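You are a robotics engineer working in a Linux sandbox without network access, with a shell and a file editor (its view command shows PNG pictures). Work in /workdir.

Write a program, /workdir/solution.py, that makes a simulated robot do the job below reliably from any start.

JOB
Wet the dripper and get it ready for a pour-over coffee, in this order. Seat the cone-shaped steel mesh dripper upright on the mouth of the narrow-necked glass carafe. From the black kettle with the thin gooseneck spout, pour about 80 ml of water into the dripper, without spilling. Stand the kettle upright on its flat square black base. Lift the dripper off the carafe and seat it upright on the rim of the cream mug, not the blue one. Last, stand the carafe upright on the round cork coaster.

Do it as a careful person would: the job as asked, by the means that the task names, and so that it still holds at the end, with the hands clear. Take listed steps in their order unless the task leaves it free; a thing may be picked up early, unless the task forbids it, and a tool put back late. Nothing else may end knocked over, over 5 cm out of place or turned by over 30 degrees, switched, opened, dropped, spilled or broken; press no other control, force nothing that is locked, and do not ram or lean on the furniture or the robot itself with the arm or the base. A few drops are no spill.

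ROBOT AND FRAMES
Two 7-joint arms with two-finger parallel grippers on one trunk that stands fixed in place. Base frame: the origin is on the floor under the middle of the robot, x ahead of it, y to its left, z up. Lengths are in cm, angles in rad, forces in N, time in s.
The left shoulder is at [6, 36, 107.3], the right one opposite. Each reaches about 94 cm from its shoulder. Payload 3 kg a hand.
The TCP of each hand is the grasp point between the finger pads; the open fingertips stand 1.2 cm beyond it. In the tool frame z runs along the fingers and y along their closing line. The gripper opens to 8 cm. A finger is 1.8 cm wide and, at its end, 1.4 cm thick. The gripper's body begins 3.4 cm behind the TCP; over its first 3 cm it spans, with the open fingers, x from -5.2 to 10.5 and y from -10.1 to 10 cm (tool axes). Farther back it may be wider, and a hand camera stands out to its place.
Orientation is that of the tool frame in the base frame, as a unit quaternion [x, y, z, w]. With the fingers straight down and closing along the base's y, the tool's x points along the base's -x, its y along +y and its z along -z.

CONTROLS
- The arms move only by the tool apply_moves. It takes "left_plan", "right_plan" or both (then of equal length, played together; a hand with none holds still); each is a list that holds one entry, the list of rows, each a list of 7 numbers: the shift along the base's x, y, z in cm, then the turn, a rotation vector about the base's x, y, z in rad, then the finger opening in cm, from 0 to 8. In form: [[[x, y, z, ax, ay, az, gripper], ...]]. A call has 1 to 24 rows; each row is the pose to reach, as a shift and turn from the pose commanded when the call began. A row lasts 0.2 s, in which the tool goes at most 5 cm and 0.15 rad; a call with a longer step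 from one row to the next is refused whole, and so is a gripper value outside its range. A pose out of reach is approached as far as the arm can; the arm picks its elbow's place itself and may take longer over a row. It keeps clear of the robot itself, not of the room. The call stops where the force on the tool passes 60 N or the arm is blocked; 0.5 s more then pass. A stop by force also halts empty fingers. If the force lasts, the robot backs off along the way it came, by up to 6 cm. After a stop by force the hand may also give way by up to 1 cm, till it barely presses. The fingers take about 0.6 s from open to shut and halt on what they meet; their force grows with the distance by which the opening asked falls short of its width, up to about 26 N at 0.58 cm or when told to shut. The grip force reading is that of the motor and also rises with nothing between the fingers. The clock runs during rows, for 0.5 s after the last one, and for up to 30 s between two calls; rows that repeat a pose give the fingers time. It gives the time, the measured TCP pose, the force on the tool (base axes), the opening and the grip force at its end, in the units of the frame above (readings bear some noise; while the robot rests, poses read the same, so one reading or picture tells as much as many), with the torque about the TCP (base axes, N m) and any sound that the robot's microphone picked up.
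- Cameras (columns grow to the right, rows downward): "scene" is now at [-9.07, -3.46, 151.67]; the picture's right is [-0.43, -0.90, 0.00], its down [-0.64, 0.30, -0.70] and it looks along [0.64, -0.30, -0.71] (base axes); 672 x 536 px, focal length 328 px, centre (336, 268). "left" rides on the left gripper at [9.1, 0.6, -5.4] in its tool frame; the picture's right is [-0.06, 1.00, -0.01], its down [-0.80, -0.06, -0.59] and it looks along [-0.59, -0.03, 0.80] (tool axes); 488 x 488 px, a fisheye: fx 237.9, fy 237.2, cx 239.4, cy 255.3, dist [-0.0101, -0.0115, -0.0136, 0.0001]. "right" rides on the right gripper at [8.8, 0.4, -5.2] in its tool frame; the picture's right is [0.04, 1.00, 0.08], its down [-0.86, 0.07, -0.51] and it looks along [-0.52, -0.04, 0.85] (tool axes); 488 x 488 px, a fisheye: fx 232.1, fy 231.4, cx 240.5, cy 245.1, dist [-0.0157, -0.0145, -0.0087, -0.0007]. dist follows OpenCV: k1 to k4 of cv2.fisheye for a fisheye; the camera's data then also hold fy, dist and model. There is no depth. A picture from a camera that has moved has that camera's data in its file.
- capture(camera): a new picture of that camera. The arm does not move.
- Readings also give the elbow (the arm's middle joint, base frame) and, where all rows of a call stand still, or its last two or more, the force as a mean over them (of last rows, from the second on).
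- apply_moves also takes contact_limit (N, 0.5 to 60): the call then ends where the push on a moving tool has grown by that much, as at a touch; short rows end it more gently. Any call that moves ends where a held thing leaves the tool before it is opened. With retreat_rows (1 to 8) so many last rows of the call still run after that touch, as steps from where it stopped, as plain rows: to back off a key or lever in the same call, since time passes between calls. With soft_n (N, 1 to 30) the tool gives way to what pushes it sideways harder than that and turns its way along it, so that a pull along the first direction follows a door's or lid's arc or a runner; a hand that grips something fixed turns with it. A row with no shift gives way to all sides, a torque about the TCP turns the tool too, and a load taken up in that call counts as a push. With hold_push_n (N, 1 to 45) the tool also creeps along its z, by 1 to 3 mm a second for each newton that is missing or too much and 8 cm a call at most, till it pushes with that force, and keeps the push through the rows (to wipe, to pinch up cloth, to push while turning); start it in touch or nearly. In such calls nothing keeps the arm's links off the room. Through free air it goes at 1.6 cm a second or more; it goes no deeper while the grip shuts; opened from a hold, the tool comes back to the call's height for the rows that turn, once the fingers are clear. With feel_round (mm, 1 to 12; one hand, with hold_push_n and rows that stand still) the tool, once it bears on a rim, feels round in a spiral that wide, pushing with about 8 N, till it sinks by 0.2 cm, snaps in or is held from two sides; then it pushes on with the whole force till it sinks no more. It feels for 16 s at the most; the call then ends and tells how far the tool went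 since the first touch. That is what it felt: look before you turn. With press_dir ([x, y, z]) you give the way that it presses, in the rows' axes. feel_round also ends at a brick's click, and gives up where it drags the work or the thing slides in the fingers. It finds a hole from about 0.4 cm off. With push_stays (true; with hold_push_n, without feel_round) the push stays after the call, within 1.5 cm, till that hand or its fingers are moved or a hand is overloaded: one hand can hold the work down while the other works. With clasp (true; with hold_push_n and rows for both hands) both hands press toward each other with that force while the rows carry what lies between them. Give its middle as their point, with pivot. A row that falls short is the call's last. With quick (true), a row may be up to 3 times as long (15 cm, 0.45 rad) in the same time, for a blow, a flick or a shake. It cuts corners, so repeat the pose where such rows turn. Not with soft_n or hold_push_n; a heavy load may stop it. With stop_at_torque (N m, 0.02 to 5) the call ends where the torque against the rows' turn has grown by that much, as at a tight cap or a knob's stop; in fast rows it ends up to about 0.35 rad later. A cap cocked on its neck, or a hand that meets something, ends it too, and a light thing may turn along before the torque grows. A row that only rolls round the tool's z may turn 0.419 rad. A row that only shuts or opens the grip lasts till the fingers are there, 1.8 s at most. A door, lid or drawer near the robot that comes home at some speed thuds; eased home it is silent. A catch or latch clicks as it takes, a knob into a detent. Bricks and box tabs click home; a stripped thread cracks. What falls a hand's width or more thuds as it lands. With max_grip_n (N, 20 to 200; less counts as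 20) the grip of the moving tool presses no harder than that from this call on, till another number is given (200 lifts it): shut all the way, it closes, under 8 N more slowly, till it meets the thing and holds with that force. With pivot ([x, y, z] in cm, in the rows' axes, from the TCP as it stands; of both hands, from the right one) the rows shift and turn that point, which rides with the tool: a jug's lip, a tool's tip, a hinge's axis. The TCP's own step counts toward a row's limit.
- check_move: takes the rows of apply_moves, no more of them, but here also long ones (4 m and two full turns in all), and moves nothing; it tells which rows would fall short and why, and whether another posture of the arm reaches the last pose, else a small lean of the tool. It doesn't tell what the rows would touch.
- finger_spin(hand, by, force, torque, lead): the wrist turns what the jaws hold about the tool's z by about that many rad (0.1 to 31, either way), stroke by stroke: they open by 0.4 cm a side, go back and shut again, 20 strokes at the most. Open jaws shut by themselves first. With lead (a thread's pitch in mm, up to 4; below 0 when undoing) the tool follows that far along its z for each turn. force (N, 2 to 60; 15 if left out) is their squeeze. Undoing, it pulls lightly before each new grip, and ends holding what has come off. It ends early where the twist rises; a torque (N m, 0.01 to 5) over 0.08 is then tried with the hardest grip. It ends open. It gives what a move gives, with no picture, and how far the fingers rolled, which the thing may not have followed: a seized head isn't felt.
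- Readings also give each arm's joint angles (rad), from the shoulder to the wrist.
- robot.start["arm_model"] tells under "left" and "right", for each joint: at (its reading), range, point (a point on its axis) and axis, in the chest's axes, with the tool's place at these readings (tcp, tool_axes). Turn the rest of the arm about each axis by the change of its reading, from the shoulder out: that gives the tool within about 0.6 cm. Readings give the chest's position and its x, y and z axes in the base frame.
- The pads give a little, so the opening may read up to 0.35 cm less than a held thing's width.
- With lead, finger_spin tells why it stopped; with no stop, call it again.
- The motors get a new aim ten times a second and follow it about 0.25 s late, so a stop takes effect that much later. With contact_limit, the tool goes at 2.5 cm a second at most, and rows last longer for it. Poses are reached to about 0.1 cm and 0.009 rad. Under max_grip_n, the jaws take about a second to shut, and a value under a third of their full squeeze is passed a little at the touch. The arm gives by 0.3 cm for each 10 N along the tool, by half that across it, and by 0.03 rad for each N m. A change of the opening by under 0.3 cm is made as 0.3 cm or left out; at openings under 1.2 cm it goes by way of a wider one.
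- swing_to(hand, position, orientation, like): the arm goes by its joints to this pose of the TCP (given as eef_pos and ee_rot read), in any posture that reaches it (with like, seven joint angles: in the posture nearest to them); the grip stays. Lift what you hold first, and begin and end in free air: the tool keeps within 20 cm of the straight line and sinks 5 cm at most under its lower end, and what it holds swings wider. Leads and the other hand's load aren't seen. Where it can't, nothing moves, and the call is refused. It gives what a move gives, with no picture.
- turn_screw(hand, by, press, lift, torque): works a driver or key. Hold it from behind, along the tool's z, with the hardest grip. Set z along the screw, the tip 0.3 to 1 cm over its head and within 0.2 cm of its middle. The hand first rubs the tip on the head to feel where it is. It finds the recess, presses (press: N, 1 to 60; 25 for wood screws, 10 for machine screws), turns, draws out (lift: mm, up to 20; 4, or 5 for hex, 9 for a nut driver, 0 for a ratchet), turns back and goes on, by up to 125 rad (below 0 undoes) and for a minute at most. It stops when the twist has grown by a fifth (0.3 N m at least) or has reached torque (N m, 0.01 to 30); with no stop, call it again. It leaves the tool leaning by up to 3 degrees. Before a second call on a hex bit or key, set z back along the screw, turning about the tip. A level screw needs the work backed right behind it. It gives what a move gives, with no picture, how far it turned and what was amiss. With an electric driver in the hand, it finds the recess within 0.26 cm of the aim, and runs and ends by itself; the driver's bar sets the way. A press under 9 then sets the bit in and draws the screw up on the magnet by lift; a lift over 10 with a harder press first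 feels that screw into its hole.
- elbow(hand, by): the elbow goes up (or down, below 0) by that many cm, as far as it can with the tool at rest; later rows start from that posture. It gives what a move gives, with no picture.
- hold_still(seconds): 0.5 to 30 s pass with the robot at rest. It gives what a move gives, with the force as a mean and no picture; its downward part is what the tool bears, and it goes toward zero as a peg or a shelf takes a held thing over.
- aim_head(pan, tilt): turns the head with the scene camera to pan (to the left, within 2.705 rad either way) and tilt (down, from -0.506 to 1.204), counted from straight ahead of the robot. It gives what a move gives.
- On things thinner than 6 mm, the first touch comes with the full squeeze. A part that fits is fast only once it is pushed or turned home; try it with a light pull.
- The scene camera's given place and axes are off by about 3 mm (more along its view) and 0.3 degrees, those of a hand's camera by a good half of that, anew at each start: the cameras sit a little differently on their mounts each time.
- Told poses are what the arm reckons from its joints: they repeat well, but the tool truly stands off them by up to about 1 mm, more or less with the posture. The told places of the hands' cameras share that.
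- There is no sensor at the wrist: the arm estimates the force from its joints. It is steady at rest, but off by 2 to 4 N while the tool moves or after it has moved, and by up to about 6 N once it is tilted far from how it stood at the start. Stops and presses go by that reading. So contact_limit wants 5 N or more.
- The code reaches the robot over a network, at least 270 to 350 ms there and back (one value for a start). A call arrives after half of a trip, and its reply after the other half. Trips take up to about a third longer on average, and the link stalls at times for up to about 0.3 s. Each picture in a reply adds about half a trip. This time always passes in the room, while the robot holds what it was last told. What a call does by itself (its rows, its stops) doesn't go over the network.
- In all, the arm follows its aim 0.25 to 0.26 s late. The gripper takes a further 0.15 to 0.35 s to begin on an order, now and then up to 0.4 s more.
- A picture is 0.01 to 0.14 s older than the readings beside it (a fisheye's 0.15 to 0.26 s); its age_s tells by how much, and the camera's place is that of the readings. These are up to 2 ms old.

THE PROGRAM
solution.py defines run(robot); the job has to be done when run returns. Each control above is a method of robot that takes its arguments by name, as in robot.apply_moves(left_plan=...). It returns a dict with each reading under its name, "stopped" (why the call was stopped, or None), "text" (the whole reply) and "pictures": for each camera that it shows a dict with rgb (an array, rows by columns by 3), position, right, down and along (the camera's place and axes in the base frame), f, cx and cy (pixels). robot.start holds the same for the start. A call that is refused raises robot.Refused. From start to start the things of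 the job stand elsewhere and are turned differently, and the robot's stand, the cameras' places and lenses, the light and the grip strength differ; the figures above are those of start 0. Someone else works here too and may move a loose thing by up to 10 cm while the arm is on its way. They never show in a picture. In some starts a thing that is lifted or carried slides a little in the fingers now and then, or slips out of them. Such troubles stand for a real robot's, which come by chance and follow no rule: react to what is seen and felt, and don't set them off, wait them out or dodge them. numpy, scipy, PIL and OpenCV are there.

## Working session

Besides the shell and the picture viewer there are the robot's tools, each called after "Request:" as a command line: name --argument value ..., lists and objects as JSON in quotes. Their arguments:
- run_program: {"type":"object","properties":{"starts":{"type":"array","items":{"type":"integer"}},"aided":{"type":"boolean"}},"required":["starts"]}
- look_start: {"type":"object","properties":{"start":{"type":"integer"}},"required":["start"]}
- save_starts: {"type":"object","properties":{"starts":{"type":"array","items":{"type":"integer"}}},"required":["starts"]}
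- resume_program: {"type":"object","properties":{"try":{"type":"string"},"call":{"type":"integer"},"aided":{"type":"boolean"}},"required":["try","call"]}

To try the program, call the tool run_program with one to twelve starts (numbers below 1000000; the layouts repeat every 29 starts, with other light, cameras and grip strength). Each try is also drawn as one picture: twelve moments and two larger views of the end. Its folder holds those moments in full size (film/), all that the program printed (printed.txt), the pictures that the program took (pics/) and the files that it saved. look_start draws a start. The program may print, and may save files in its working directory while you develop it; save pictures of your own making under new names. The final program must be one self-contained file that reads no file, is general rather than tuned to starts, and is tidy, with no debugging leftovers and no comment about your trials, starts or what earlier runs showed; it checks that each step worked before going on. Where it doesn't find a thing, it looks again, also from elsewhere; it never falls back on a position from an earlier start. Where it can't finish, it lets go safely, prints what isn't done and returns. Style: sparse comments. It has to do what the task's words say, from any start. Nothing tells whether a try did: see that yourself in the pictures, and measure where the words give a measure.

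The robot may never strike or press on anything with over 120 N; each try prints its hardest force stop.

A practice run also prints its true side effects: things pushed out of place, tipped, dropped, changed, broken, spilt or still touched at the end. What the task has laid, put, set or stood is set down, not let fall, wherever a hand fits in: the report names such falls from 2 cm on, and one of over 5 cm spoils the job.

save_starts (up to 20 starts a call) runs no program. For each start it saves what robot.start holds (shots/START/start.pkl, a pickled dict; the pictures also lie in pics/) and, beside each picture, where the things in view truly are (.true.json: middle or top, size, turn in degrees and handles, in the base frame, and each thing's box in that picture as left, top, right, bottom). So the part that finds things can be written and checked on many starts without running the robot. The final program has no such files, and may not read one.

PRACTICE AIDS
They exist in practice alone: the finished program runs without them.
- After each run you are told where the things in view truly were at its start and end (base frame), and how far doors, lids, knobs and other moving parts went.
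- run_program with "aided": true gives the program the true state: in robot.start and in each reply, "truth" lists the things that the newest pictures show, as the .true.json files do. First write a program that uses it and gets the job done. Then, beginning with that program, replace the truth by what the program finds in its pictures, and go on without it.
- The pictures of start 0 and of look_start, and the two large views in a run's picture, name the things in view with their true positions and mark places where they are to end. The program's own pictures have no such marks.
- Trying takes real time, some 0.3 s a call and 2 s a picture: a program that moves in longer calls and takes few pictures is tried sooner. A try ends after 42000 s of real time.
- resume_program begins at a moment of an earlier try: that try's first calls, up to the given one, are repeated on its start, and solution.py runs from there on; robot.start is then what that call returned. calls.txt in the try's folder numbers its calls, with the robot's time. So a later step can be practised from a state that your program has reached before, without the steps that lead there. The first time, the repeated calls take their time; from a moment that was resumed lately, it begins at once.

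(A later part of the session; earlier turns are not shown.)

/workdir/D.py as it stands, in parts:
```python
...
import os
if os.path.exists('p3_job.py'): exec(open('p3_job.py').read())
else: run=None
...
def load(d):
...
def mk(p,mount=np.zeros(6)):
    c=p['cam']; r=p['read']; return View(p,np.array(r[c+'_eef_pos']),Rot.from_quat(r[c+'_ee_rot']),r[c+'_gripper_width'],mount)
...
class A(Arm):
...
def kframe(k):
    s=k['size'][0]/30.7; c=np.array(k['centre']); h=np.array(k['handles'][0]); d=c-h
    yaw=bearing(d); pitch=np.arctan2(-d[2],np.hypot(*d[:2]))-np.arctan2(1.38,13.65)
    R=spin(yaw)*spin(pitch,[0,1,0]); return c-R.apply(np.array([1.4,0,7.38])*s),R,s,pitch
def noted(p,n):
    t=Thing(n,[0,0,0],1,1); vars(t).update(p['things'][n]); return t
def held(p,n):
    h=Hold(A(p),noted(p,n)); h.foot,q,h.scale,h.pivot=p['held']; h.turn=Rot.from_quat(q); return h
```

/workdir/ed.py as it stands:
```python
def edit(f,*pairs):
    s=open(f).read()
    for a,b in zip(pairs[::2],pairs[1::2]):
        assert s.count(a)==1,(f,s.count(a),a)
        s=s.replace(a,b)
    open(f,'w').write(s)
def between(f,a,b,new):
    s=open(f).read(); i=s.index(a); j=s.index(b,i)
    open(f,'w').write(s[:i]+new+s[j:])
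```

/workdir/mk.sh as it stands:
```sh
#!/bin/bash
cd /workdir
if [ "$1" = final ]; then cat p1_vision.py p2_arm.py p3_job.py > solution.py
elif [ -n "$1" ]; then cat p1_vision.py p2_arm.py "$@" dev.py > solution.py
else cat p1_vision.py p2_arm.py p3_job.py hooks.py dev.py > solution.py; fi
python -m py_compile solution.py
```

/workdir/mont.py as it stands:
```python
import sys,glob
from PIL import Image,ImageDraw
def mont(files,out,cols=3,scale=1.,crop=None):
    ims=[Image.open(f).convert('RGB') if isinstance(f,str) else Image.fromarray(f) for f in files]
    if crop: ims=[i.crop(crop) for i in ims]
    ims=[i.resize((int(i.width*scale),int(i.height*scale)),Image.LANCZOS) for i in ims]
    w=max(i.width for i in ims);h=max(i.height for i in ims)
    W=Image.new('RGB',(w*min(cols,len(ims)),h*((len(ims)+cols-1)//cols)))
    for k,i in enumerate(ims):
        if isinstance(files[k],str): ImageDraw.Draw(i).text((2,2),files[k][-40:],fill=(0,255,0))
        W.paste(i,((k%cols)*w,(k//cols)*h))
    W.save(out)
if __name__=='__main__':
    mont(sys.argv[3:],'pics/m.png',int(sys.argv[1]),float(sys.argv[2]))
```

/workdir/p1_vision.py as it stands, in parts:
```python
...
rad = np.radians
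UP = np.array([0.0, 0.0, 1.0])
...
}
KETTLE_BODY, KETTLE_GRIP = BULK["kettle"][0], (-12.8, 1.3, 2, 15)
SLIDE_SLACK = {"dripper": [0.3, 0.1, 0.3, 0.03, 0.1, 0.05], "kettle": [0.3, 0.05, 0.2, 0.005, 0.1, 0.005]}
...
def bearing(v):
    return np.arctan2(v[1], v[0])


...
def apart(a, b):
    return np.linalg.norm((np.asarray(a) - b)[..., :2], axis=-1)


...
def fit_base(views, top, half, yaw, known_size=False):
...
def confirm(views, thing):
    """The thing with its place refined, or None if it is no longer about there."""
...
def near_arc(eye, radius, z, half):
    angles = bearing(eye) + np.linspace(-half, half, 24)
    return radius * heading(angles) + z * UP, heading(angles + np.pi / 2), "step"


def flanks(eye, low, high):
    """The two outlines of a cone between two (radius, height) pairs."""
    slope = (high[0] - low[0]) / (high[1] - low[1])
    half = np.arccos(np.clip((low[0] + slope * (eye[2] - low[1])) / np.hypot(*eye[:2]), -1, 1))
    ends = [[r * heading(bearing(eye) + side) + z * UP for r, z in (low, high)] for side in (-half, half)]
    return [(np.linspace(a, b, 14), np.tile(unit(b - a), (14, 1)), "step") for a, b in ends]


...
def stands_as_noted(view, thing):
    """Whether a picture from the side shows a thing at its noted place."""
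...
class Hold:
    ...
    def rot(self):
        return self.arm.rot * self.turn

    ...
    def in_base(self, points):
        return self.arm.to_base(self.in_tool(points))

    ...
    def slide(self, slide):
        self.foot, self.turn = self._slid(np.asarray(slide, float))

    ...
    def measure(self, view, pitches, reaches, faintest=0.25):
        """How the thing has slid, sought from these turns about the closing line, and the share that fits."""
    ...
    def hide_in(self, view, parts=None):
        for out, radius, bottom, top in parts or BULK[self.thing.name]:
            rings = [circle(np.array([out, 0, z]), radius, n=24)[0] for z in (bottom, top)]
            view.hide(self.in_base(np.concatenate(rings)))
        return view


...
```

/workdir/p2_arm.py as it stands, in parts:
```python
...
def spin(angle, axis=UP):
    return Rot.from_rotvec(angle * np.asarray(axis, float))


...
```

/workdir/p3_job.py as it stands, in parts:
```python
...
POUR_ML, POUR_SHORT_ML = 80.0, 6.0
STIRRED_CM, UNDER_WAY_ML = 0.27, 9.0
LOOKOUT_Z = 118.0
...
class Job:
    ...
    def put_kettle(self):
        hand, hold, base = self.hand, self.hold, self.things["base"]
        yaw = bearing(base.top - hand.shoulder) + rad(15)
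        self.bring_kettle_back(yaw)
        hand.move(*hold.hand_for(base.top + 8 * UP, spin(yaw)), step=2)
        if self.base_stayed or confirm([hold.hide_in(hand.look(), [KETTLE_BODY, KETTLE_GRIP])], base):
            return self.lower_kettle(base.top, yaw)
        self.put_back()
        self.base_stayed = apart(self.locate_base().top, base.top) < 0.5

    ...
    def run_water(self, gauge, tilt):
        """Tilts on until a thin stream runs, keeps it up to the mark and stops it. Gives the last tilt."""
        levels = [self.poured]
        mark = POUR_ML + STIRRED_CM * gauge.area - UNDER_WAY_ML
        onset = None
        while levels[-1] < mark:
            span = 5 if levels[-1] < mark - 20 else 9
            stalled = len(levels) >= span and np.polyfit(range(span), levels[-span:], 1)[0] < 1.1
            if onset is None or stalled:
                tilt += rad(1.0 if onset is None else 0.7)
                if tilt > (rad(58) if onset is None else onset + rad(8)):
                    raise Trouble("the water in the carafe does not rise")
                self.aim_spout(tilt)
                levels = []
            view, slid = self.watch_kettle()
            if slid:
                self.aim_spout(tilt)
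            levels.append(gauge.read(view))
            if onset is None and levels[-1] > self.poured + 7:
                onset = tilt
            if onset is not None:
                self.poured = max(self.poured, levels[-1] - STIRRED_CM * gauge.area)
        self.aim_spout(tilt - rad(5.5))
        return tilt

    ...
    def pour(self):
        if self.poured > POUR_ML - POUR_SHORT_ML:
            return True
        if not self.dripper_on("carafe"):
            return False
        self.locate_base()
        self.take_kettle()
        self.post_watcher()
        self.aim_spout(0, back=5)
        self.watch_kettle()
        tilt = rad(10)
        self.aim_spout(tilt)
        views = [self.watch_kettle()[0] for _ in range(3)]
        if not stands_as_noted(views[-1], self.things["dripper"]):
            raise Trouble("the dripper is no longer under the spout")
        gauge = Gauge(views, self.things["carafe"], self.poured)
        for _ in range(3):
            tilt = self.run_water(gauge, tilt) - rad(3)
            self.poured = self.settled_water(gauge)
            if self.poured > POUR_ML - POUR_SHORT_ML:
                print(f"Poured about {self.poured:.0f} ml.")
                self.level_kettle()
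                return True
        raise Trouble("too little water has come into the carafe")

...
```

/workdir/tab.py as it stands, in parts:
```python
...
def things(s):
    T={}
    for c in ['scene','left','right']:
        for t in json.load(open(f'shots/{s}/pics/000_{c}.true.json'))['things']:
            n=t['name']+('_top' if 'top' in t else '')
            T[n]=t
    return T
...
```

```bash
cd /workdir && python - <<'E'
from ed import *
edit('p3_job.py','''        if not stands_as_noted(views[-1], self.things["dripper"]):''','''        if not any(stands_as_noted(view, self.things["dripper"]) for view in views):''',
'STIRRED_CM * gauge.area - UNDER_WAY_ML','STIRRED_CM * gauge.area - min(UNDER_WAY_ML, (POUR_ML - self.poured) / 2)',
'0.27, 9.0','0.27, 8.5')
E
./mk.sh && cat > t40.py <<'E'
from D import *
E={}; rng=np.random.default_rng(0)
for d in sorted(glob.glob('runs/018_*')):
    L=load(d); P=[p for p in L if p['tag']=='stand_kettle'][-3:]
    for i,p in enumerate(P[:2]):
        f,R,s,pitch=kframe(p['now']['gooseneck kettle']); Y=spin(bearing(R.apply([1,0,0]))).inv()
        for off in (0,-6,-11):
            h=held(p,'kettle'); h.slide([0,0,0,0,rad(off),0]); v=h.hide_in(mk(p,p['mount']),[KETTLE_GRIP])
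            q,sh=h.measure(v,rad(np.arange(-6,17,2)),(5,3,2),.7); h.slide(q); E.setdefault('k%d'%i,[]).append(np.r_[Y.apply(h.in_base(np.zeros(3))-f),sh])
    v=h.hide_in(mk(p,p['mount']),[KETTLE_BODY,KETTLE_GRIP]); B=noted(p,'base'); c=confirm([v],B); E.setdefault('base',[]).append([apart(c.top,B.top),c.quality])
    a,b=[p for p in L if p['tag']=='locate kettle'][-2:]; V=[mk(p,p['mount']) for p in(a,b)]
    for dz in (0,.8):
        t=noted(a,'kettle'); t.top=t.top-dz*UP; c=confirm(V,t); E.setdefault('dz%.1f'%dz,[]).append([c.top[2]-t.top[2],c.quality] if c else [9,0])
for k,v in E.items(): v=np.array(v); print(k,v.mean(0),v.std(0),'x',v[:,0].min().round(2),v[:,0].max().round(2),'share',np.percentile(v[:,-1],[0,10,90,100]))
E
python t40.py
```

```text
k0 [-0.07  0.   -0.07  0.87] [0.07 0.06 0.08 0.07] x -0.21 0.04 share [0.67 0.77 0.95 0.95]
k1 [-0.01  0.   -0.    0.83] [0.11 0.05 0.1  0.06] x -0.24 0.2 share [0.71 0.73 0.89 0.91]
base [0.08 0.86] [0.05 0.08] x 0.01 0.16 share [0.69 0.77 0.97 0.97]
dz0.0 [0.   0.66] [0.   0.08] x 0.0 0.0 share [0.53 0.55 0.76 0.76]
dz0.8 [0.99 0.7 ] [0.16 0.1 ] x 0.83 1.41 share [0.56 0.57 0.8  0.86]
```

```bash
cd /workdir && python - <<'E'
from ed import *
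edit('p1_vision.py','(-12.8, 1.3, 2, 15)','(-12.2, 1.3, 2, 15)')
edit('p3_job.py','base.top + 8 * UP','base.top + 10 * UP')
E
python t40.py | head -3; ./mk.sh
```

```text
k0 [-0.07  0.   -0.06  0.86] [0.08 0.05 0.07 0.07] x -0.22 0.04 share [0.66 0.78 0.95 0.95]
k1 [-0.02  0.   -0.01  0.82] [0.1  0.05 0.11 0.06] x -0.24 0.17 share [0.69 0.73 0.89 0.91]
base [0.08 0.89] [0.04 0.09] x 0.03 0.14 share [0.72 0.81 1.   1.  ]
```

Request:
run_program --starts '[122,124,135,136,137,138,140,141,142,143]' --aided true

```text
start 122: the program ran to its end; ended at 469 s after 310 calls; force stops 0; side effects: none; picture: runs/019_start122/film.png
truly, at the start (base frame, cm): mesh coffee dripper middle [44.7, -6.4, 78.7], turned 3.0 degrees; carafe mouth top [53.7, -35.3, 92.2], turned -86.0 degrees; gooseneck kettle middle [59.9, -61.7, 82.3], turned -143.0 degrees; kettle base top [82.5, -64.4, 77.7], turned -92.0 degrees; cream mug rim top [53.0, -19.8, 84.6], turned -7.0 degrees; glass carafe middle [53.7, -35.3, 83.7], turned -86.0 degrees; coaster top [42.6, -27.1, 75.7], turned -25.0 degrees; press lever middle [70.4, -12.8, 99.8], turned to -0.0 degrees (shut 0.0, open 110.0); kettle lid middle [58.8, -62.6, 90.6], turned -143.0 degrees; coffee leveller middle [43.4, -57.3, 77.3], turned -92.0 degrees; press piston middle [74.0, -6.5, 92.3], slid to -0.0 (shut -0.1, open 8.6); coffee tamper middle [46.5, -52.4, 77.7], turned -92.0 degrees; brew cylinder middle [73.8, -6.8, 90.9], turned -119.0 degrees; tamping mat middle [45.0, -51.2, 75.3], turned -102.0 degrees; long spoon middle [45.4, -45.2, 75.8], turned -52.0 degrees; used tissue middle [39.0, -66.7, 76.0], its own corners [[45.8, -67.3, 75.5], [39.1, -61.8, 76.0], [32.4, -65.7, 75.2],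 [38.9, -71.2, 76.4]], 70% lying open
truly, at the end (base frame, cm): mesh coffee dripper middle [54.4, -34.0, 95.8], turned 64.0 degrees; carafe mouth top [53.7, -35.3, 92.2], turned -86.0 degrees; gooseneck kettle middle [82.6, -64.9, 85.6], turned 175.0 degrees; kettle base top [82.5, -64.4, 77.7], turned -92.0 degrees; cream mug rim top [53.0, -19.8, 84.6], turned -7.0 degrees; glass carafe middle [53.7, -35.3, 83.7], turned -86.0 degrees; coaster top [42.6, -27.1, 75.7], turned -25.0 degrees; press lever middle [70.4, -12.8, 99.8], turned to -0.0 degrees (shut 0.0, open 110.0)
truly, parts that move: press lever turns from 0 (shut) to 110 (open) degrees: -0 at the start, -0 to -0 on the way, -0 at the end; press piston slides from -1 (shut) to 86 (open) mm: -0 at the start, -0 to -0 on the way, -0 at the end; zip slider slides from 0 (shut) to 232 (open) mm: 0 at the start, 0 to 0 on the way, 0 at the end; temperature dial turns from 0 (shut) to 240 (open) degrees: 180 at the start, 180 to 183 on the way, 182.8 at the end; grinder knob turns from 0 (shut) to 60 (open) degrees: 0 at the start, 0 to 0 on the way, 0 at the end; kettle switch turns from 0 (shut) to 14 (open) degrees: 0 at the start, 0 to 0 on the way, 0 at the end; case lid turns from 0 (shut) to 105 (open) degrees: -0 at the start, -0 to -0 on the way, -0 at the end
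Poured about 79 ml.
Trying to stand the kettle on its base: the fingers did not shut round the kettle's handle.
Trying to stand the kettle on its base: the fingers did not shut round the kettle's handle.
Trying to stand the kettle on its base: the fingers did not shut round the kettle's handle.
Trying to stand the kettle on its base: the fingers did not shut round the kettle's handle.
Not done: stand the kettle on its base; seat the dripper on the cream mug; stand the carafe on the coaster; see that everything still stands.

start 124: the program ran to its end; ended at 413 s after 274 calls; force stops 0; side effects: none; picture: runs/019_start124/film.png
truly, at the start (base frame, cm): mesh coffee dripper middle [41.3, 7.8, 76.5], turned -10.0 degrees; carafe mouth top [47.2, -38.2, 89.7], turned -112.0 degrees; gooseneck kettle middle [53.9, -63.6, 80.0], turned -145.0 degrees; kettle base top [74.9, -67.5, 75.4], turned -93.0 degrees; cream mug rim top [40.8, -9.9, 82.3], turned -65.0 degrees; glass carafe middle [47.2, -38.2, 81.4], turned -112.0 degrees; coaster top [36.0, -28.6, 73.6], turned -75.0 degrees; press lever middle [63.9, -16.5, 97.2], turned to -0.0 degrees (shut 0.0, open 110.0); press piston middle [67.5, -10.4, 89.8], slid to -0.0 (shut -0.1, open 8.5); brew cylinder middle [67.3, -10.7, 88.5], turned -120.0 degrees; kettle lid middle [52.7, -64.4, 88.2], turned -145.0 degrees; filter basket middle [66.8, -8.2, 84.4], turned 111.0 degrees; mug middle [39.5, -11.1, 77.6], turned -135.0 degrees; lever espresso press middle [65.3, -14.3, 86.5], turned -121.0 degrees; cream pot lid middle [54.4, -46.3, 76.7], turned -108.0 degrees; coffee tamper middle [39.6, -55.1, 75.5], turned -93.0 degrees
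truly, at the end (base frame, cm): mesh coffee dripper middle [48.0, -36.6, 93.3], turned 60.0 degrees; carafe mouth top [47.2, -38.2, 89.7], turned -112.0 degrees; gooseneck kettle middle [74.8, -66.9, 83.2], turned 167.0 degrees; kettle base top [74.9, -67.5, 75.4], turned -93.0 degrees; cream mug rim top [40.8, -9.9, 82.3], turned -65.0 degrees; glass carafe middle [47.2, -38.2, 81.4], turned -112.0 degrees; coaster top [36.0, -28.6, 73.6], turned -75.0 degrees; press lever middle [63.9, -16.5, 97.2], turned to -0.0 degrees (shut 0.0, open 110.0)
truly, parts that move: press lever turns from 0 (shut) to 110 (open) degrees: -0 at the start, -0 to -0 on the way, -0 at the end; press piston slides from -1 (shut) to 85 (open) mm: -0 at the start, -0 to -0 on the way, -0 at the end; mill crank turns from 0 (shut) to 360 (open) degrees: -0 at the start, -0 to -0 on the way, -0 at the end; zip slider slides from 0 (shut) to 228 (open) mm: 0 at the start, 0 to 0 on the way, 0 at the end; case lid turns from 0 (shut) to 105 (open) degrees: -0 at the start, -0 to -0 on the way, -0 at the end; temperature dial turns from 0 (shut) to 240 (open) degrees: 180 at the start, 179.8 to 180 on the way, 179.8 at the end; kettle switch turns from 0 (shut) to 14 (open) degrees: 0 at the start, 0 to 0 on the way, 0 at the end; kitchen scale tare button slides from 0 (shut) to 2 (open) mm: -0 at the start, -0 to -0 on the way, -0 at the end
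Poured about 82 ml.
Trying to stand the kettle on its base: the fingers did not shut round the kettle's handle.
Trying to stand the kettle on its base: the fingers did not shut round the kettle's handle.
Trying to stand the kettle on its base: the fingers did not shut round the kettle's handle.
Trying to stand the kettle on its base: the fingers did not shut round the kettle's handle.
Not done: stand the kettle on its base; seat the dripper on the cream mug; stand the carafe on the coaster; see that everything still stands.

start 135: the program ran to its end; ended at 454 s after 280 calls; force stops 0; side effects: none; picture: runs/019_start135/film.png
truly, at the start (base frame, cm): mesh coffee dripper middle [45.3, 0.6, 76.5], turned -142.0 degrees; carafe mouth top [55.2, -38.7, 89.6], turned -71.0 degrees; gooseneck kettle middle [63.2, -63.5, 80.0], turned -147.0 degrees; kettle base top [84.9, -65.2, 75.5], turned -89.0 degrees; cream mug rim top [54.5, -23.6, 82.3], turned -14.0 degrees; glass carafe middle [55.2, -38.7, 81.4], turned -71.0 degrees; coaster top [44.2, -21.4, 73.6], turned -168.0 degrees; press lever middle [71.2, -15.6, 97.0], turned to -0.0 degrees (shut 0.0, open 110.0); press piston middle [74.4, -9.3, 89.7], slid to -0.0 (shut -0.1, open 8.4); brew cylinder middle [74.2, -9.6, 88.4], turned -117.0 degrees; filter basket middle [73.5, -7.2, 84.4], turned 114.0 degrees; lever espresso press middle [72.4, -13.3, 86.4], turned -118.0 degrees; mug middle [54.7, -25.4, 77.7], turned -84.0 degrees; coffee leveller middle [46.6, -59.9, 75.3], turned -89.0 degrees; kettle lid middle [62.0, -64.2, 88.1], turned -147.0 degrees; coffee tamper middle [49.4, -55.2, 75.6], turned -89.0 degrees
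truly, at the end (base frame, cm): mesh coffee dripper middle [53.5, -22.6, 85.8], turned 131.0 degrees; carafe mouth top [44.2, -21.4, 90.2], turned -101.0 degrees; gooseneck kettle middle [85.9, -65.3, 82.5], turned 175.0 degrees; cream mug rim top [54.5, -23.6, 82.3], turned -14.0 degrees; glass carafe middle [44.2, -21.4, 82.0], turned -101.0 degrees; coaster top [44.2, -21.4, 73.6], turned -168.0 degrees; press lever middle [71.2, -15.6, 97.0], turned to -0.0 degrees (shut 0.0, open 110.0)
truly, parts that move: press lever turns from 0 (shut) to 110 (open) degrees: -0 at the start, -0 to -0 on the way, -0 at the end; press piston slides from -1 (shut) to 84 (open) mm: -0 at the start, -0 to -0 on the way, -0 at the end; mill crank turns from 0 (shut) to 360 (open) degrees: -0 at the start, -0 to -0 on the way, -0 at the end; zip slider slides from 0 (shut) to 226 (open) mm: 0 at the start, 0 to 0 on the way, 0 at the end; temperature dial turns from 0 (shut) to 240 (open) degrees: 180 at the start, 180 to 180 on the way, 180 at the end; grinder knob turns from 0 (shut) to 60 (open) degrees: 0 at the start, 0 to 0 on the way, 0 at the end; kettle switch turns from 0 (shut) to 14 (open) degrees: 0 at the start, 0 to 0 on the way, 0 at the end; case lid turns from 0 (shut) to 105 (open) degrees: -0 at the start, -0 to -0 on the way, -0 at the end
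Poured about 79 ml.
Done.

start 136: the program ran to its end; ended at 468 s after 305 calls; force stops 0; side effects: none; picture: runs/019_start136/film.png
truly, at the start (base frame, cm): mesh coffee dripper middle [42.9, 7.9, 80.9], turned -132.0 degrees; carafe mouth top [49.3, -42.6, 94.6], turned -79.0 degrees; gooseneck kettle middle [56.2, -69.9, 84.5], turned -164.0 degrees; kettle base top [77.4, -74.3, 79.8], turned -96.0 degrees; cream mug rim top [53.0, -28.8, 86.9], turned -16.0 degrees; glass carafe middle [49.3, -42.6, 86.0], turned -79.0 degrees; coaster top [37.6, -29.8, 77.9], turned -4.0 degrees; press lever middle [69.2, -20.8, 102.4], turned to -0.0 degrees (shut 0.0, open 110.0); mug middle [53.2, -30.7, 82.1], turned -86.0 degrees; coaster middle [37.6, -29.8, 77.5], turned -4.0 degrees
truly, at the end (base frame, cm): mesh coffee dripper middle [52.5, -27.4, 90.6], turned 112.0 degrees; carafe mouth top [37.5, -29.8, 95.3], turned -79.0 degrees; gooseneck kettle middle [78.5, -74.6, 87.1], turned 167.0 degrees; kettle base top [77.4, -74.3, 79.8], turned -96.0 degrees; cream mug rim top [53.0, -28.8, 86.9], turned -16.0 degrees; glass carafe middle [37.5, -29.8, 86.6], turned -79.0 degrees; coaster top [37.6, -29.8, 77.9], turned -4.0 degrees; press lever middle [69.2, -20.8, 102.4], turned to -0.0 degrees (shut 0.0, open 110.0); mug middle [53.1, -30.7, 82.1], turned -86.0 degrees; cream pot lid middle [57.7, -49.5, 81.1], turned -110.0 degrees; coaster middle [37.6, -29.8, 77.5], turned -4.0 degrees
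truly, parts that move: press lever turns from 0 (shut) to 110 (open) degrees: -0 at the start, -0 to -0 on the way, -0 at the end; press piston slides from -1 (shut) to 88 (open) mm: -0 at the start, -0 to -0 on the way, -0 at the end; temperature dial turns from 0 (shut) to 240 (open) degrees: 180 at the start, 180 to 180 on the way, 180 at the end; zip slider slides from 0 (shut) to 237 (open) mm: 0 at the start, 0 to 0 on the way, 0 at the end; kettle switch turns from 0 (shut) to 14 (open) degrees: 0 at the start, 0 to 0 on the way, 0 at the end; grinder knob turns from 0 (shut) to 60 (open) degrees: 0 at the start, 0 to 0 on the way, 0 at the end; case lid turns from 0 (shut) to 105 (open) degrees: -0 at the start, -0 to -0 on the way, -0 at the end
Trying to seat the dripper on the carafe: the dripper is no longer where it was.
Poured about 77 ml.
Done.

start 137: the program ran to its end; ended at 427 s after 278 calls; force stops 0; side effects: none; picture: runs/019_start137/film.png
truly, at the start (base frame, cm): mesh coffee dripper middle [44.8, -5.0, 75.7], turned -101.0 degrees; carafe mouth top [52.8, -31.9, 88.8], turned -86.0 degrees; gooseneck kettle middle [62.7, -57.2, 79.2], turned -134.0 degrees; kettle base top [85.3, -56.9, 74.7], turned -84.0 degrees; cream mug rim top [50.5, -19.1, 81.5], turned -14.0 degrees; glass carafe middle [52.8, -31.9, 80.6], turned -86.0 degrees; coaster top [40.2, -25.5, 72.8], turned -84.0 degrees; press lever middle [66.7, -7.3, 96.2], turned to -0.0 degrees (shut 0.0, open 110.0); press piston middle [69.2, -0.6, 88.9], slid to -0.0 (shut -0.1, open 8.4); brew cylinder middle [69.1, -1.0, 87.6], turned -110.0 degrees; filter basket middle [68.1, 1.3, 83.6], turned 121.0 degrees; lever espresso press middle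 [67.7, -4.9, 85.6], turned -111.0 degrees; kettle lid middle [61.7, -58.2, 87.3], turned -134.0 degrees; cut glass bowl middle [67.7, -4.9, 76.0], turned -95.0 degrees; mug middle [50.7, -20.9, 76.9], turned -84.0 degrees; coffee tamper middle [49.1, -50.8, 74.6], turned -84.0 degrees
truly, at the end (base frame, cm): mesh coffee dripper middle [49.1, -18.1, 85.0], turned 142.0 degrees; carafe mouth top [40.0, -25.6, 89.4], turned -115.0 degrees; gooseneck kettle middle [86.4, -56.9, 81.6], turned -180.0 degrees; kettle base top [85.2, -56.9, 74.7], turned -84.0 degrees; cream mug rim top [50.5, -19.1, 81.5], turned -14.0 degrees; glass carafe middle [40.0, -25.6, 81.1], turned -115.0 degrees; coaster top [40.2, -25.5, 72.8], turned -84.0 degrees
truly, parts that move: press lever turns from 0 (shut) to 110 (open) degrees: -0 at the start, -0 to -0 on the way, -0 at the end; press piston slides from -1 (shut) to 84 (open) mm: -0 at the start, -0 to -0 on the way, -0 at the end; mill crank turns from 0 (shut) to 360 (open) degrees: -0 at the start, -0 to -0 on the way, -0 at the end; zip slider slides from 0 (shut) to 226 (open) mm: 0 at the start, 0 to 0 on the way, 0 at the end; grinder knob turns from 0 (shut) to 60 (open) degrees: 0 at the start, 0 to 0 on the way, 0 at the end; temperature dial turns from 0 (shut) to 240 (open) degrees: 180 at the start, 180 to 180 on the way, 180 at the end; kettle switch turns from 0 (shut) to 14 (open) degrees: 0 at the start, 0 to 0 on the way, 0 at the end; case lid turns from 0 (shut) to 105 (open) degrees: -0 at the start, -0 to -0 on the way, -0 at the end
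Poured about 82 ml.
Done.

start 138: the program ran to its end; ended at 441 s after 287 calls; force stops 0; side effects: none; picture: runs/019_start138/film.png
truly, at the start (base frame, cm): mesh coffee dripper middle [38.7, 1.3, 77.7], turned -136.0 degrees; carafe mouth top [48.8, -33.2, 91.1], turned -81.0 degrees; gooseneck kettle middle [52.9, -60.3, 81.3], turned -145.0 degrees; kettle base top [76.1, -62.9, 76.6], turned -92.0 degrees; cream mug rim top [47.0, -18.3, 83.6], turned -17.0 degrees; glass carafe middle [48.8, -33.2, 82.6], turned -81.0 degrees; coaster top [36.8, -23.7, 74.7], turned 170.0 degrees; press lever middle [64.6, -11.2, 98.7], turned to -0.0 degrees (shut 0.0, open 110.0); press piston middle [68.2, -4.9, 91.2], slid to -0.0 (shut -0.1, open 8.6); brew cylinder middle [68.0, -5.3, 89.9], turned -120.0 degrees; filter basket middle [67.4, -2.8, 85.7], turned 112.0 degrees; lever espresso press middle [65.9, -9.0, 87.8], turned -121.0 degrees; kettle lid middle [51.8, -61.1, 89.6], turned -145.0 degrees; cut glass bowl middle [67.3, -4.9, 78.0], turned -92.0 degrees; mill crank middle [81.6, 19.5, 89.7], turned to -0.0 degrees (shut 0.0, open 360.0); mug middle [63.8, 15.8, 78.9], turned -132.0 degrees
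truly, at the end (base frame, cm): mesh coffee dripper middle [46.4, -16.9, 87.2], turned 105.0 degrees; carafe mouth top [36.7, -23.6, 91.7], turned -101.0 degrees; gooseneck kettle middle [77.1, -63.0, 83.8], turned 175.0 degrees; kettle base top [76.0, -62.9, 76.6], turned -92.0 degrees; cream mug rim top [46.9, -18.3, 83.6], turned -17.0 degrees; glass carafe middle [36.7, -23.6, 83.2], turned -101.0 degrees; coaster top [36.8, -23.7, 74.7], turned 171.0 degrees; press lever middle [64.6, -11.2, 98.7], turned to -0.0 degrees (shut 0.0, open 110.0); cream pot lid middle [56.6, -41.4, 77.9], turned -71.0 degrees
truly, parts that move: press lever turns from 0 (shut) to 110 (open) degrees: -0 at the start, -0 to -0 on the way, -0 at the end; press piston slides from -1 (shut) to 86 (open) mm: -0 at the start, -0 to -0 on the way, -0 at the end; mill crank turns from 0 (shut) to 360 (open) degrees: -0 at the start, -0 to -0 on the way, -0 at the end; grinder knob turns from 0 (shut) to 60 (open) degrees: 0 at the start, 0 to 0 on the way, 0 at the end; zip slider slides from 0 (shut) to 232 (open) mm: 0 at the start, 0 to 0 on the way, 0 at the end; case lid turns from 0 (shut) to 105 (open) degrees: -0 at the start, -0 to -0 on the way, -0 at the end; kettle switch turns from 0 (shut) to 14 (open) degrees: 0 at the start, 0 to 0 on the way, 0 at the end; temperature dial turns from 0 (shut) to 240 (open) degrees: 180 at the start, 179.9 to 180 on the way, 179.9 at the end
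Trying to seat the dripper on the carafe: the dripper is no longer where it was.
Poured about 86 ml.
Done.

start 140: the program ran to its end; ended at 419 s after 276 calls; force stops 0; side effects: none; picture: runs/019_start140/film.png
truly, at the start (base frame, cm): mesh coffee dripper middle [44.9, -2.8, 80.0], turned -2.0 degrees; carafe mouth top [49.4, -43.7, 93.8], turned -102.0 degrees; gooseneck kettle middle [53.2, -71.8, 83.7], turned -152.0 degrees; kettle base top [76.1, -75.6, 78.9], turned -96.0 degrees; cream mug rim top [49.5, -29.9, 86.1], turned -29.0 degrees; glass carafe middle [49.4, -43.7, 85.1], turned -102.0 degrees; coaster top [45.7, -17.3, 77.0], turned -45.0 degrees; kettle lid middle [51.9, -72.5, 92.2], turned -152.0 degrees; press lever middle [69.5, -18.6, 101.5], turned to -0.0 degrees (shut 0.0, open 110.0); coffee tamper middle [40.3, -60.7, 79.1], turned -96.0 degrees; coffee leveller middle [36.9, -65.0, 78.6], turned -96.0 degrees; long spoon middle [39.8, -53.2, 77.0], turned -56.0 degrees; tamping mat middle [39.0, -59.1, 76.5], turned -107.0 degrees; cream pot lid middle [59.0, -54.4, 80.3], turned -92.0 degrees; mug middle [49.2, -31.8, 81.2], turned -99.0 degrees; cream pot middle [59.0, -54.4, 78.4], turned -92.0 degrees
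truly, at the end (base frame, cm): mesh coffee dripper middle [49.9, -28.5, 89.7], turned 72.0 degrees; carafe mouth top [45.6, -17.3, 94.4], turned -74.0 degrees; gooseneck kettle middle [77.0, -75.8, 86.2], turned 167.0 degrees; kettle base top [76.0, -75.6, 78.9], turned -96.0 degrees; cream mug rim top [49.5, -29.9, 86.1], turned -29.0 degrees; glass carafe middle [45.6, -17.3, 85.7], turned -74.0 degrees; press lever middle [69.5, -18.6, 101.5], turned to -0.0 degrees (shut 0.0, open 110.0); mug middle [49.2, -31.8, 81.2], turned -99.0 degrees
truly, parts that move: press lever turns from 0 (shut) to 110 (open) degrees: -0 at the start, -0 to -0 on the way, -0 at the end; press piston slides from -1 (shut) to 88 (open) mm: -0 at the start, -0 to -0 on the way, -0 at the end; mill crank turns from 0 (shut) to 360 (open) degrees: -0 at the start, -0 to -0 on the way, -0 at the end; zip slider slides from 0 (shut) to 237 (open) mm: 0 at the start, 0 to 0 on the way, 0 at the end; temperature dial turns from 0 (shut) to 240 (open) degrees: 180 at the start, 180 to 180 on the way, 180 at the end; kettle switch turns from 0 (shut) to 14 (open) degrees: 0 at the start, 0 to 0 on the way, 0 at the end; grinder knob turns from 0 (shut) to 60 (open) degrees: 0 at the start, 0 to 0 on the way, 0 at the end; case lid turns from 0 (shut) to 105 (open) degrees: -0 at the start, -0 to -0 on the way, -0 at the end
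Poured about 81 ml.
Done.

start 141: the program ran to its end; ended at 465 s after 294 calls; force stops 0; side effects: none; picture: runs/019_start141/film.png
truly, at the start (base frame, cm): mesh coffee dripper middle [50.7, 4.8, 78.0], turned 84.0 degrees; carafe mouth top [52.2, -42.7, 91.4], turned -102.0 degrees; gooseneck kettle middle [58.3, -70.9, 81.5], turned -155.0 degrees; kettle base top [80.2, -74.4, 76.9], turned -95.0 degrees; cream mug rim top [41.8, -22.7, 83.9], turned 60.0 degrees; glass carafe middle [52.2, -42.7, 82.9], turned -102.0 degrees; coaster top [41.3, -34.5, 75.0], turned 175.0 degrees; press lever middle [72.1, -20.2, 99.0], turned to -0.0 degrees (shut 0.0, open 110.0); kettle lid middle [57.0, -71.6, 89.9], turned -155.0 degrees; press piston middle [76.4, -14.4, 91.5], slid to -0.0 (shut -0.1, open 8.6); brew cylinder middle [76.2, -14.7, 90.2], turned -126.0 degrees; filter basket middle [75.9, -12.1, 86.0], turned 105.0 degrees; coffee tamper middle [45.0, -60.6, 77.0], turned -95.0 degrees; long spoon middle [44.2, -53.0, 75.0], turned -55.0 degrees; tamping mat middle [43.4, -59.2, 74.5], turned -105.0 degrees; coffee leveller middle [41.5, -65.4, 76.6], turned -95.0 degrees
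truly, at the end (base frame, cm): mesh coffee dripper middle [42.5, -21.4, 87.5], turned 66.0 degrees; carafe mouth top [41.2, -34.6, 92.0], turned -102.0 degrees; gooseneck kettle middle [81.7, -75.0, 84.0], turned 167.0 degrees; kettle base top [80.2, -74.4, 76.9], turned -95.0 degrees; cream mug rim top [41.8, -22.7, 83.9], turned 60.0 degrees; glass carafe middle [41.2, -34.6, 83.5], turned -102.0 degrees; coaster top [41.3, -34.5, 75.0], turned 175.0 degrees; press lever middle [72.1, -20.2, 99.0], turned to -0.0 degrees (shut 0.0, open 110.0); mug middle [43.6, -23.0, 79.1], turned -10.0 degrees
truly, parts that move: press lever turns from 0 (shut) to 110 (open) degrees: -0 at the start, -0 to -0 on the way, -0 at the end; press piston slides from -1 (shut) to 86 (open) mm: -0 at the start, -0 to -0 on the way, -0 at the end; mill crank turns from 0 (shut) to 360 (open) degrees: -0 at the start, -0 to -0 on the way, -0 at the end; kitchen scale tare button slides from 0 (shut) to 2 (open) mm: -0 at the start, -0 to -0 on the way, -0 at the end; zip slider slides from 0 (shut) to 232 (open) mm: 0 at the start, 0 to 0 on the way, 0 at the end; temperature dial turns from 0 (shut) to 240 (open) degrees: 180 at the start, 180 to 180 on the way, 180 at the end; kettle switch turns from 0 (shut) to 14 (open) degrees: 0 at the start, 0 to 0 on the way, 0 at the end; grinder knob turns from 0 (shut) to 60 (open) degrees: 0 at the start, 0 to 0 on the way, 0 at the end
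Trying to seat the dripper on the carafe: the dripper is no longer where it was.
Poured about 76 ml.
Done.

start 142: the program ran to its end; ended at 412 s after 268 calls; force stops 0; side effects: none; picture: runs/019_start142/film.png
truly, at the start (base frame, cm): mesh coffee dripper middle [37.9, 6.2, 77.2], turned 74.0 degrees; carafe mouth top [50.1, -28.5, 90.4], turned -77.0 degrees; gooseneck kettle middle [57.3, -54.3, 80.7], turned -136.0 degrees; kettle base top [79.9, -56.1, 76.2], turned -87.0 degrees; cream mug rim top [46.0, -9.7, 83.0], turned -114.0 degrees; glass carafe middle [50.1, -28.5, 82.1], turned -77.0 degrees; coaster top [37.3, -21.3, 74.3], turned -101.0 degrees; kettle lid middle [56.3, -55.2, 88.8], turned -136.0 degrees; press lever middle [64.4, -6.9, 97.7], turned to -0.0 degrees (shut 0.0, open 110.0); coffee leveller middle [41.4, -51.9, 76.0], turned -87.0 degrees; coffee tamper middle [44.0, -47.2, 76.2], turned -87.0 degrees; tamping mat middle [42.5, -46.0, 73.9], turned -98.0 degrees; long spoon middle [42.4, -40.2, 74.4], turned -47.0 degrees; used tissue middle [37.8, -61.4, 74.6], its own corners [[44.4, -61.6, 74.1], [37.5, -56.7, 74.6], [31.3, -60.9, 73.8], [37.9, -65.8, 75.0]], 70% lying open; mug middle [44.2, -9.6, 78.4], turned 176.0 degrees; espresso glass middle [37.4, -68.8, 76.6], turned -87.0 degrees
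truly, at the end (base frame, cm): mesh coffee dripper middle [46.0, -8.3, 86.5], turned 89.0 degrees; carafe mouth top [37.0, -21.3, 90.9], turned -77.0 degrees; gooseneck kettle middle [81.1, -56.1, 83.2], turned 180.0 degrees; cream mug rim top [46.0, -9.7, 83.0], turned -114.0 degrees; glass carafe middle [37.0, -21.3, 82.7], turned -77.0 degrees; coaster top [37.3, -21.3, 74.3], turned -101.0 degrees
truly, parts that move: press lever turns from 0 (shut) to 110 (open) degrees: -0 at the start, -0 to -0 on the way, -0 at the end; grinder knob turns from 0 (shut) to 60 (open) degrees: 0 at the start, 0 to 0 on the way, 0 at the end; press piston slides from -1 (shut) to 84 (open) mm: -0 at the start, -0 to -0 on the way, -0 at the end; zip slider slides from 0 (shut) to 226 (open) mm: 0 at the start, 0 to 0 on the way, 0 at the end; kettle switch turns from 0 (shut) to 14 (open) degrees: 0 at the start, 0 to 0 on the way, 0 at the end; temperature dial turns from 0 (shut) to 240 (open) degrees: 180 at the start, 180 to 180 on the way, 180 at the end; case lid turns from 0 (shut) to 105 (open) degrees: -0 at the start, -0 to -0 on the way, -0 at the end
Poured about 81 ml.
Done.

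start 143: the program ran to its end; ended at 455 s after 284 calls; force stops 0; side effects: none; picture: runs/019_start143/film.png
truly, at the start (base frame, cm): mesh coffee dripper middle [39.3, 15.3, 78.1], turned 116.0 degrees; carafe mouth top [50.1, -36.2, 91.6], turned -78.0 degrees; gooseneck kettle middle [55.6, -62.1, 81.7], turned -143.0 degrees; kettle base top [77.9, -65.6, 77.1], turned -93.0 degrees; cream mug rim top [52.5, -20.2, 84.1], turned -35.0 degrees; glass carafe middle [50.1, -36.2, 83.1], turned -78.0 degrees; coaster top [37.4, -21.9, 75.2], turned -88.0 degrees; press lever middle [66.8, -13.8, 99.2], turned to -0.0 degrees (shut 0.0, open 110.0); press piston middle [70.5, -7.5, 91.7], slid to -0.0 (shut -0.1, open 8.6); kettle lid middle [54.5, -62.9, 90.1], turned -143.0 degrees; brew cylinder middle [70.3, -7.9, 90.4], turned -120.0 degrees; mug middle [52.1, -22.0, 79.3], turned -105.0 degrees; filter basket middle [69.7, -5.4, 86.2], turned 111.0 degrees; coaster middle [37.4, -21.9, 74.9], turned -88.0 degrees; lever espresso press middle [68.2, -11.6, 88.3], turned -121.0 degrees; cut glass bowl middle [68.8, -10.2, 78.5], turned -114.0 degrees
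truly, at the end (base frame, cm): mesh coffee dripper middle [51.9, -18.9, 87.7], turned 115.0 degrees; carafe mouth top [37.3, -21.9, 92.2], turned -78.0 degrees; gooseneck kettle middle [78.9, -65.7, 84.2], turned 173.0 degrees; kettle base top [77.9, -65.6, 77.1], turned -93.0 degrees; cream mug rim top [52.5, -20.2, 84.1], turned -35.0 degrees; glass carafe middle [37.3, -21.9, 83.7], turned -78.0 degrees; press lever middle [66.8, -13.8, 99.2], turned to -0.0 degrees (shut 0.0, open 110.0)
truly, parts that move: press lever turns from 0 (shut) to 110 (open) degrees: -0 at the start, -0 to -0 on the way, -0 at the end; press piston slides from -1 (shut) to 86 (open) mm: -0 at the start, -0 to -0 on the way, -0 at the end; mill crank turns from 0 (shut) to 360 (open) degrees: -0 at the start, -0 to -0 on the way, -0 at the end; zip slider slides from 0 (shut) to 232 (open) mm: -0 at the start, -0 to -0 on the way, -0 at the end; temperature dial turns from 0 (shut) to 240 (open) degrees: 180 at the start, 180 to 180 on the way, 180 at the end; kettle switch turns from 0 (shut) to 14 (open) degrees: 0 at the start, 0 to 0 on the way, 0 at the end; kitchen scale tare button slides from 0 (shut) to 2 (open) mm: -0 at the start, -0 to -0 on the way, -0 at the end; grinder knob turns from 0 (shut) to 60 (open) degrees: 0 at the start, 0 to 0 on the way, 0 at the end
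Trying to seat the dripper on the carafe: the dripper is no longer where it was.
Poured about 86 ml.
Done.
```

```bash
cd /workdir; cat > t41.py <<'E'
from D import *
for d in sorted(glob.glob(sys.argv[1])):
    L=pickle.load(open(d+'/log.pkl','rb')); C=pickle.load(open(d+'/calls.pkl','rb'))
    p=[p for p in L if p['tag']=='put_kettle'][0]; e=[q for q in L if q['n']>p['n']][1]; b=np.array(p['T']['kettle base_top']['top'])
    f,R,s,pitch=kframe(p['now']['gooseneck kettle']); Y=spin(bearing(R.apply([1,0,0]))).inv(); fe,Re,_,_=kframe(e['T']['gooseneck kettle'])
    print(d[14:],'hover',Y.apply(f-b),'pitch %.1f'%np.degrees(pitch),'end',Y.apply(fe-b),'dyaw %.0f'%np.degrees(bearing((Y*Re).apply([1,0,0]))),'dist %.0f'%apart(b,[6,-36,0]))
    for n,r in C:
        if p['n']-1<=n<=p['n']+5 and d[14:] in sys.argv[2:]:
            a=Rot.from_quat(r['right_ee_rot']); print('   ',n,'t%.1f'%r['t'],Y.apply(r['right_eef_pos']-b),'hp %.0f'%np.degrees(np.arcsin(-a.apply(UP)[2])),Y.apply(r['right_wrist_force']).round(1),Y.apply(r['right_torque']),np.array(r['right_joint angles']))
E
python t41.py 'runs/019_*' 122 124 140; sed 's/  */ /g' runs/019_start122/log.txt | cut -c1-150 | sed -n '/POURED/,$p' | head -9
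```

```text
122 hover [-0.12 -0.4  10.29] pitch -2.3 end [-0.66 -0.46  0.68] dyaw -0 dist 82
    227 t321.0 [-8.38 -0.38 21.25] hp 60 [ -1.7  -0.5 -12.4] [-0.    0.59 -0.08] [-0.89  0.53  0.53  1.82 -0.19  0.36 -0.23]
    229 t324.1 [-7.89 -0.48 14.28] hp 59 [ -2.    0.2 -11.2] [0.09 0.72 0.02] [-0.83  0.66  0.46  1.81 -0.22  0.24 -0.24]
    230 t326.2 [-8.26 -0.38 12.24] hp 59 [ -0.8  -0.6 -11.6] [0.09 0.77 0.06] [-0.8   0.68  0.42  1.83 -0.24  0.18 -0.22]
    231 t329.6 [-8.74 -0.41 11.27] hp 78 [0.3 0.  1.2] [ 0.1  -0.05  0.01] [-0.7   0.72  0.35  1.61 -0.25  0.67 -0.17]
    232 t332.6 [-8.72 -0.33 11.2 ] hp 78 [-0.2 -1.2  1.8] [ 0.26 -0.14  0.06] [-0.7   0.72  0.35  1.61 -0.25  0.67 -0.17]
    233 t334.8 [-9.99 -0.47 17.09] hp 78 [-1.3 -1.6 -2. ] [ 0.29 -0.26  0.08] [-0.73  0.59  0.38  1.65 -0.2   0.74 -0.2 ]
124 hover [-0.29 -0.06 10.52] pitch -1.8 end [-0.8   0.39  0.77] dyaw 0 dist 76
    191 t271.8 [-8.13  0.11 21.45] hp 62 [ -0.1  -0.2 -12.3] [-0.    0.65 -0.09] [-0.49  0.35  0.04  2.04  0.39  0.29 -0.62]
    193 t274.9 [-7.45 -0.03 14.34] hp 61 [ -0.8   0.7 -12.1] [-0.08  0.75 -0.05] [-0.54  0.51  0.12  2.    0.47  0.17 -0.72]
    194 t277.7 [-7.95  0.08 12.34] hp 62 [ -1.2   0.8 -12.8] [-0.01  0.54  0.  ] [-0.55  0.54  0.13  2.01  0.48  0.13 -0.74]
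    195 t281.3 [-8.33  0.08 11.29] hp 78 [ 1.   0.4 -1.9] [ 0.04 -0.2  -0.01] [-0.34  0.58 -0.13  1.87  0.26  0.5  -0.49]
    196 t283.3 [-8.32  0.08 11.3 ] hp 78 [ 0.9  0.3 -1.9] [ 0.04 -0.2   0.  ] [-0.34  0.58 -0.13  1.87  0.26  0.5  -0.49]
    197 t285.3 [-9.66  0.08 17.1 ] hp 78 [-0.5  1.3 -0.7] [-0.06  0.01  0.01] [-0.33  0.44 -0.15  1.93  0.23  0.58 -0.47]
135 hover [ 0.37 -0.19 10.08] pitch -2.2 end [-0.32 -0.02  0.03] dyaw -0 dist 84
136 hover [-0.17 -0.23 10.16] pitch -0.3 end [-0.27 -0.05 -0.03] dyaw 0 dist 81
137 hover [ 0.27 -0.29 10.15] pitch -4.0 end [-0.28 -0.   -0.06] dyaw 0 dist 82
138 hover [ 0.22 -0.09 10.05] pitch -4.5 end [-0.33 -0.01  0.03] dyaw 1 dist 75
140 hover [ 0.01 -0.42 10.15] pitch -1.9 end [-0.49 -0.01 -0.  ] dyaw 2 dist 81
    193 t276.1 [-8.22 -0.45 21.68] hp 68 [ -0.4   0.6 -11.5] [-0.24  1.08  0.12] [-0.87  0.47  0.34  1.75 -0.05  0.59 -0.29]
    195 t280.0 [-7.66 -0.2  14.69] hp 68 [  1.3   1.2 -11.3] [-0.32  1.29  0.07] [-0.83  0.58  0.31  1.75 -0.07  0.47 -0.29]
    196 t282.0 [-8.14 -0.37 12.69] hp 68 [  1.6  -1.3 -12.3] [-0.05  1.28  0.15] [-0.84  0.6   0.3   1.78 -0.07  0.41 -0.3 ]
    197 t284.3 [-8.37 -0.38 11.81] hp 78 [ 0.8  1.8 -0.5] [-0.17  0.21  0.05] [-0.76  0.64  0.24  1.65 -0.13  0.66 -0.24]
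    198 t287.3 [-8.42 -0.34 11.72] hp 78 [1.7 1.5 1.7] [-0.21  0.35  0.03] [-0.76  0.64  0.24  1.66 -0.13  0.66 -0.24]
    199 t289.5 [-9.76 -0.36 17.59] hp 78 [ 0.3 -1.2  0.5] [-0.01  0.24  0.1 ] [-0.81  0.52  0.28  1.7  -0.12  0.74 -0.24]
141 hover [ 0.39 -0.14  9.52] pitch -0.6 end [ 0.2  -0.24 -0.06] dyaw -1 dist 84
142 hover [ 0.05 -0.09 10.08] pitch -2.2 end [-0.12 -0.    0.03] dyaw 0 dist 77
143 hover [ 0.09 -0.12  9.93] pitch -0.2 end [-0.39  0.02 -0.06] dyaw 0 dist 78
#218 296s POURED 78.67 [80. 78. 79.] gauge 1.53 0.27 43.37
#226 316s held kettle [ 0.18 -0.03 -0.03] [0.1 1.8 0.1] 0.91 shift 0.86 err [0.67 0.09 0.03] fit [ 0.33 0.06 -0.35] 1
#238 340s UNCONFIRMED kettle [ 0.83 -0.01 -0.84] q0.94 [ 0.47 -0.47 -0.84] q0.35
#238 340s locate kettle [-0.29 -0.44 -0.84] q0.45 yaw -7
#238 340s SEAT kettle base 1.19 true [-1.05 -0.33]
#242 345s locate kettle [-0.65 -0.42 0.03] q0.52 yaw -6
#245 350s still kettle [-0.93 -0.31 0.03] q0.46
#248 358s TROUBLE take_kettle the fingers did not shut round the kettle's handle
#257 375s locate kettle [-0.73 -0.4 0.03] q0.58 yaw -6
```

```bash
cd /workdir; cat > t42.py <<'E'
from D import *
import D
E={}; new=D.outlines_of
for d in sorted(glob.glob('runs/01[89]_*')):
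    L=load(d)
    if '018' in d: p,p2=[p for p in L if p['tag']=='stand_kettle'][-3:-1]
    else: p2=[p for p in L if p['tag']=='put_kettle'][0]; p=[p for p in L if p['n']<p2['n']][-1]
    w=[q for q in L if q['tag']=='post_watcher' and q['n']<p['n']][-1]
    f,R,s,pitch=kframe(p['now']['gooseneck kettle']); Y=spin(bearing(R.apply([1,0,0]))).inv()
    h0=held(w,'kettle'); h0.arm=A(p); v=h0.hide_in(mk(p,p['mount']),[KETTLE_GRIP])
    for prof in ((7.15,7.7,5.55),(7.15,7.7,5.7),(7.15,7.75,5.8)):
        D.outlines_of=lambda n,e:[near_arc(e,prof[0],.1,1.1),*flanks(e,(prof[1],3),(prof[2],12))]
        for sl in ([.3,.05,.2,.005,.1,.005],[.06,.05,.04,.005,.1,.005]):
            SLIDE_SLACK['kettle']=sl; h=copy(h0); q,sh=h.measure(v,rad(np.arange(-6,17,2)),(5,3,2),.7); h.slide(q)
            E.setdefault((prof,sl[0]),[]).append(np.r_[Y.apply(h.in_base(np.zeros(3))-f),np.degrees(-np.arcsin(h.rot.apply([1,0,0])[2])-pitch),sh])
    h=held(p2,'kettle'); B=noted(p2,'base'); b=np.array(p2['T']['kettle base_top']['top']); c=fit_base([h.hide_in(mk(p2,p2['mount']),[KETTLE_BODY,KETTLE_GRIP])],B.top,B.radius,B.yaw,True)
    E.setdefault('noted',[]).append(np.r_[Y.apply(B.top-b),B.quality]); E.setdefault('hover',[]).append(np.r_[Y.apply(c.top-b),c.quality])
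    E.setdefault('reach',[]).append(np.r_[Y.apply(h.in_base(np.zeros(3))-B.top)[:2],0])
for k,v in E.items(): v=np.array(v); print(k,v.mean(0),v.std(0),'max',np.abs(v[:,:2]).max(0),'min %.2f'%v[:,-1].min())
print(np.array(E['noted'])[:,1],np.array(E['hover'])[:,1],np.array(E['reach'])[:,1],sep='\n')
E
python t42.py
```

```text
((7.15, 7.7, 5.55), 0.3) [-0.05  0.03 -0.02  0.85  0.84] [0.1  0.09 0.07 0.8  0.06] max [0.27 0.23] min 0.73
((7.15, 7.7, 5.55), 0.06) [-0.06  0.04  0.12 -0.34  0.72] [0.09 0.09 0.08 0.7  0.07] max [0.26 0.24] min 0.56
((7.15, 7.7, 5.7), 0.3) [-0.02  0.03 -0.11  1.26  0.79] [0.1  0.09 0.07 0.79 0.07] max [0.2  0.23] min 0.67
((7.15, 7.7, 5.7), 0.06) [-0.06  0.04  0.11 -0.34  0.64] [0.09 0.1  0.09 0.66 0.06] max [0.26 0.22] min 0.50
((7.15, 7.75, 5.8), 0.3) [ 0.02  0.04 -0.16  1.16  0.74] [0.1  0.09 0.08 0.79 0.08] max [0.19 0.23] min 0.58
((7.15, 7.75, 5.8), 0.06) [-0.05  0.05  0.12 -0.41  0.59] [0.09 0.12 0.1  0.66 0.07] max [0.18 0.29] min 0.48
noted [ 0.   -0.09  0.05  0.98] [0.11 0.13 0.12 0.01] max [0.32 0.37] min 0.94
hover [ 0.04 -0.08  0.05  0.92] [0.12 0.09 0.12 0.07] max [0.28 0.26] min 0.78
reach [-0.04 -0.09  0.  ] [0.08 0.09 0.  ] max [0.24 0.27] min 0.00
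[-0.05 -0.07 -0.14 -0.17 -0.15  0.05 -0.14 -0.08  0.03 -0.01 -0.37  0.09 -0.29  0.05 -0.04  0.06 -0.21 -0.27  0.05 -0.18]
[-0.14 -0.15 -0.17 -0.13 -0.1  -0.06 -0.14 -0.01  0.01 -0.03 -0.05  0.09 -0.26  0.07 -0.04 -0.03 -0.15 -0.18  0.   -0.22]
[-0.13  0.08 -0.03 -0.12 -0.1  -0.11 -0.09 -0.03 -0.1  -0.15 -0.07  0.03 -0.17 -0.23 -0.27 -0.06 -0.2  -0.03  0.03 -0.01]
```

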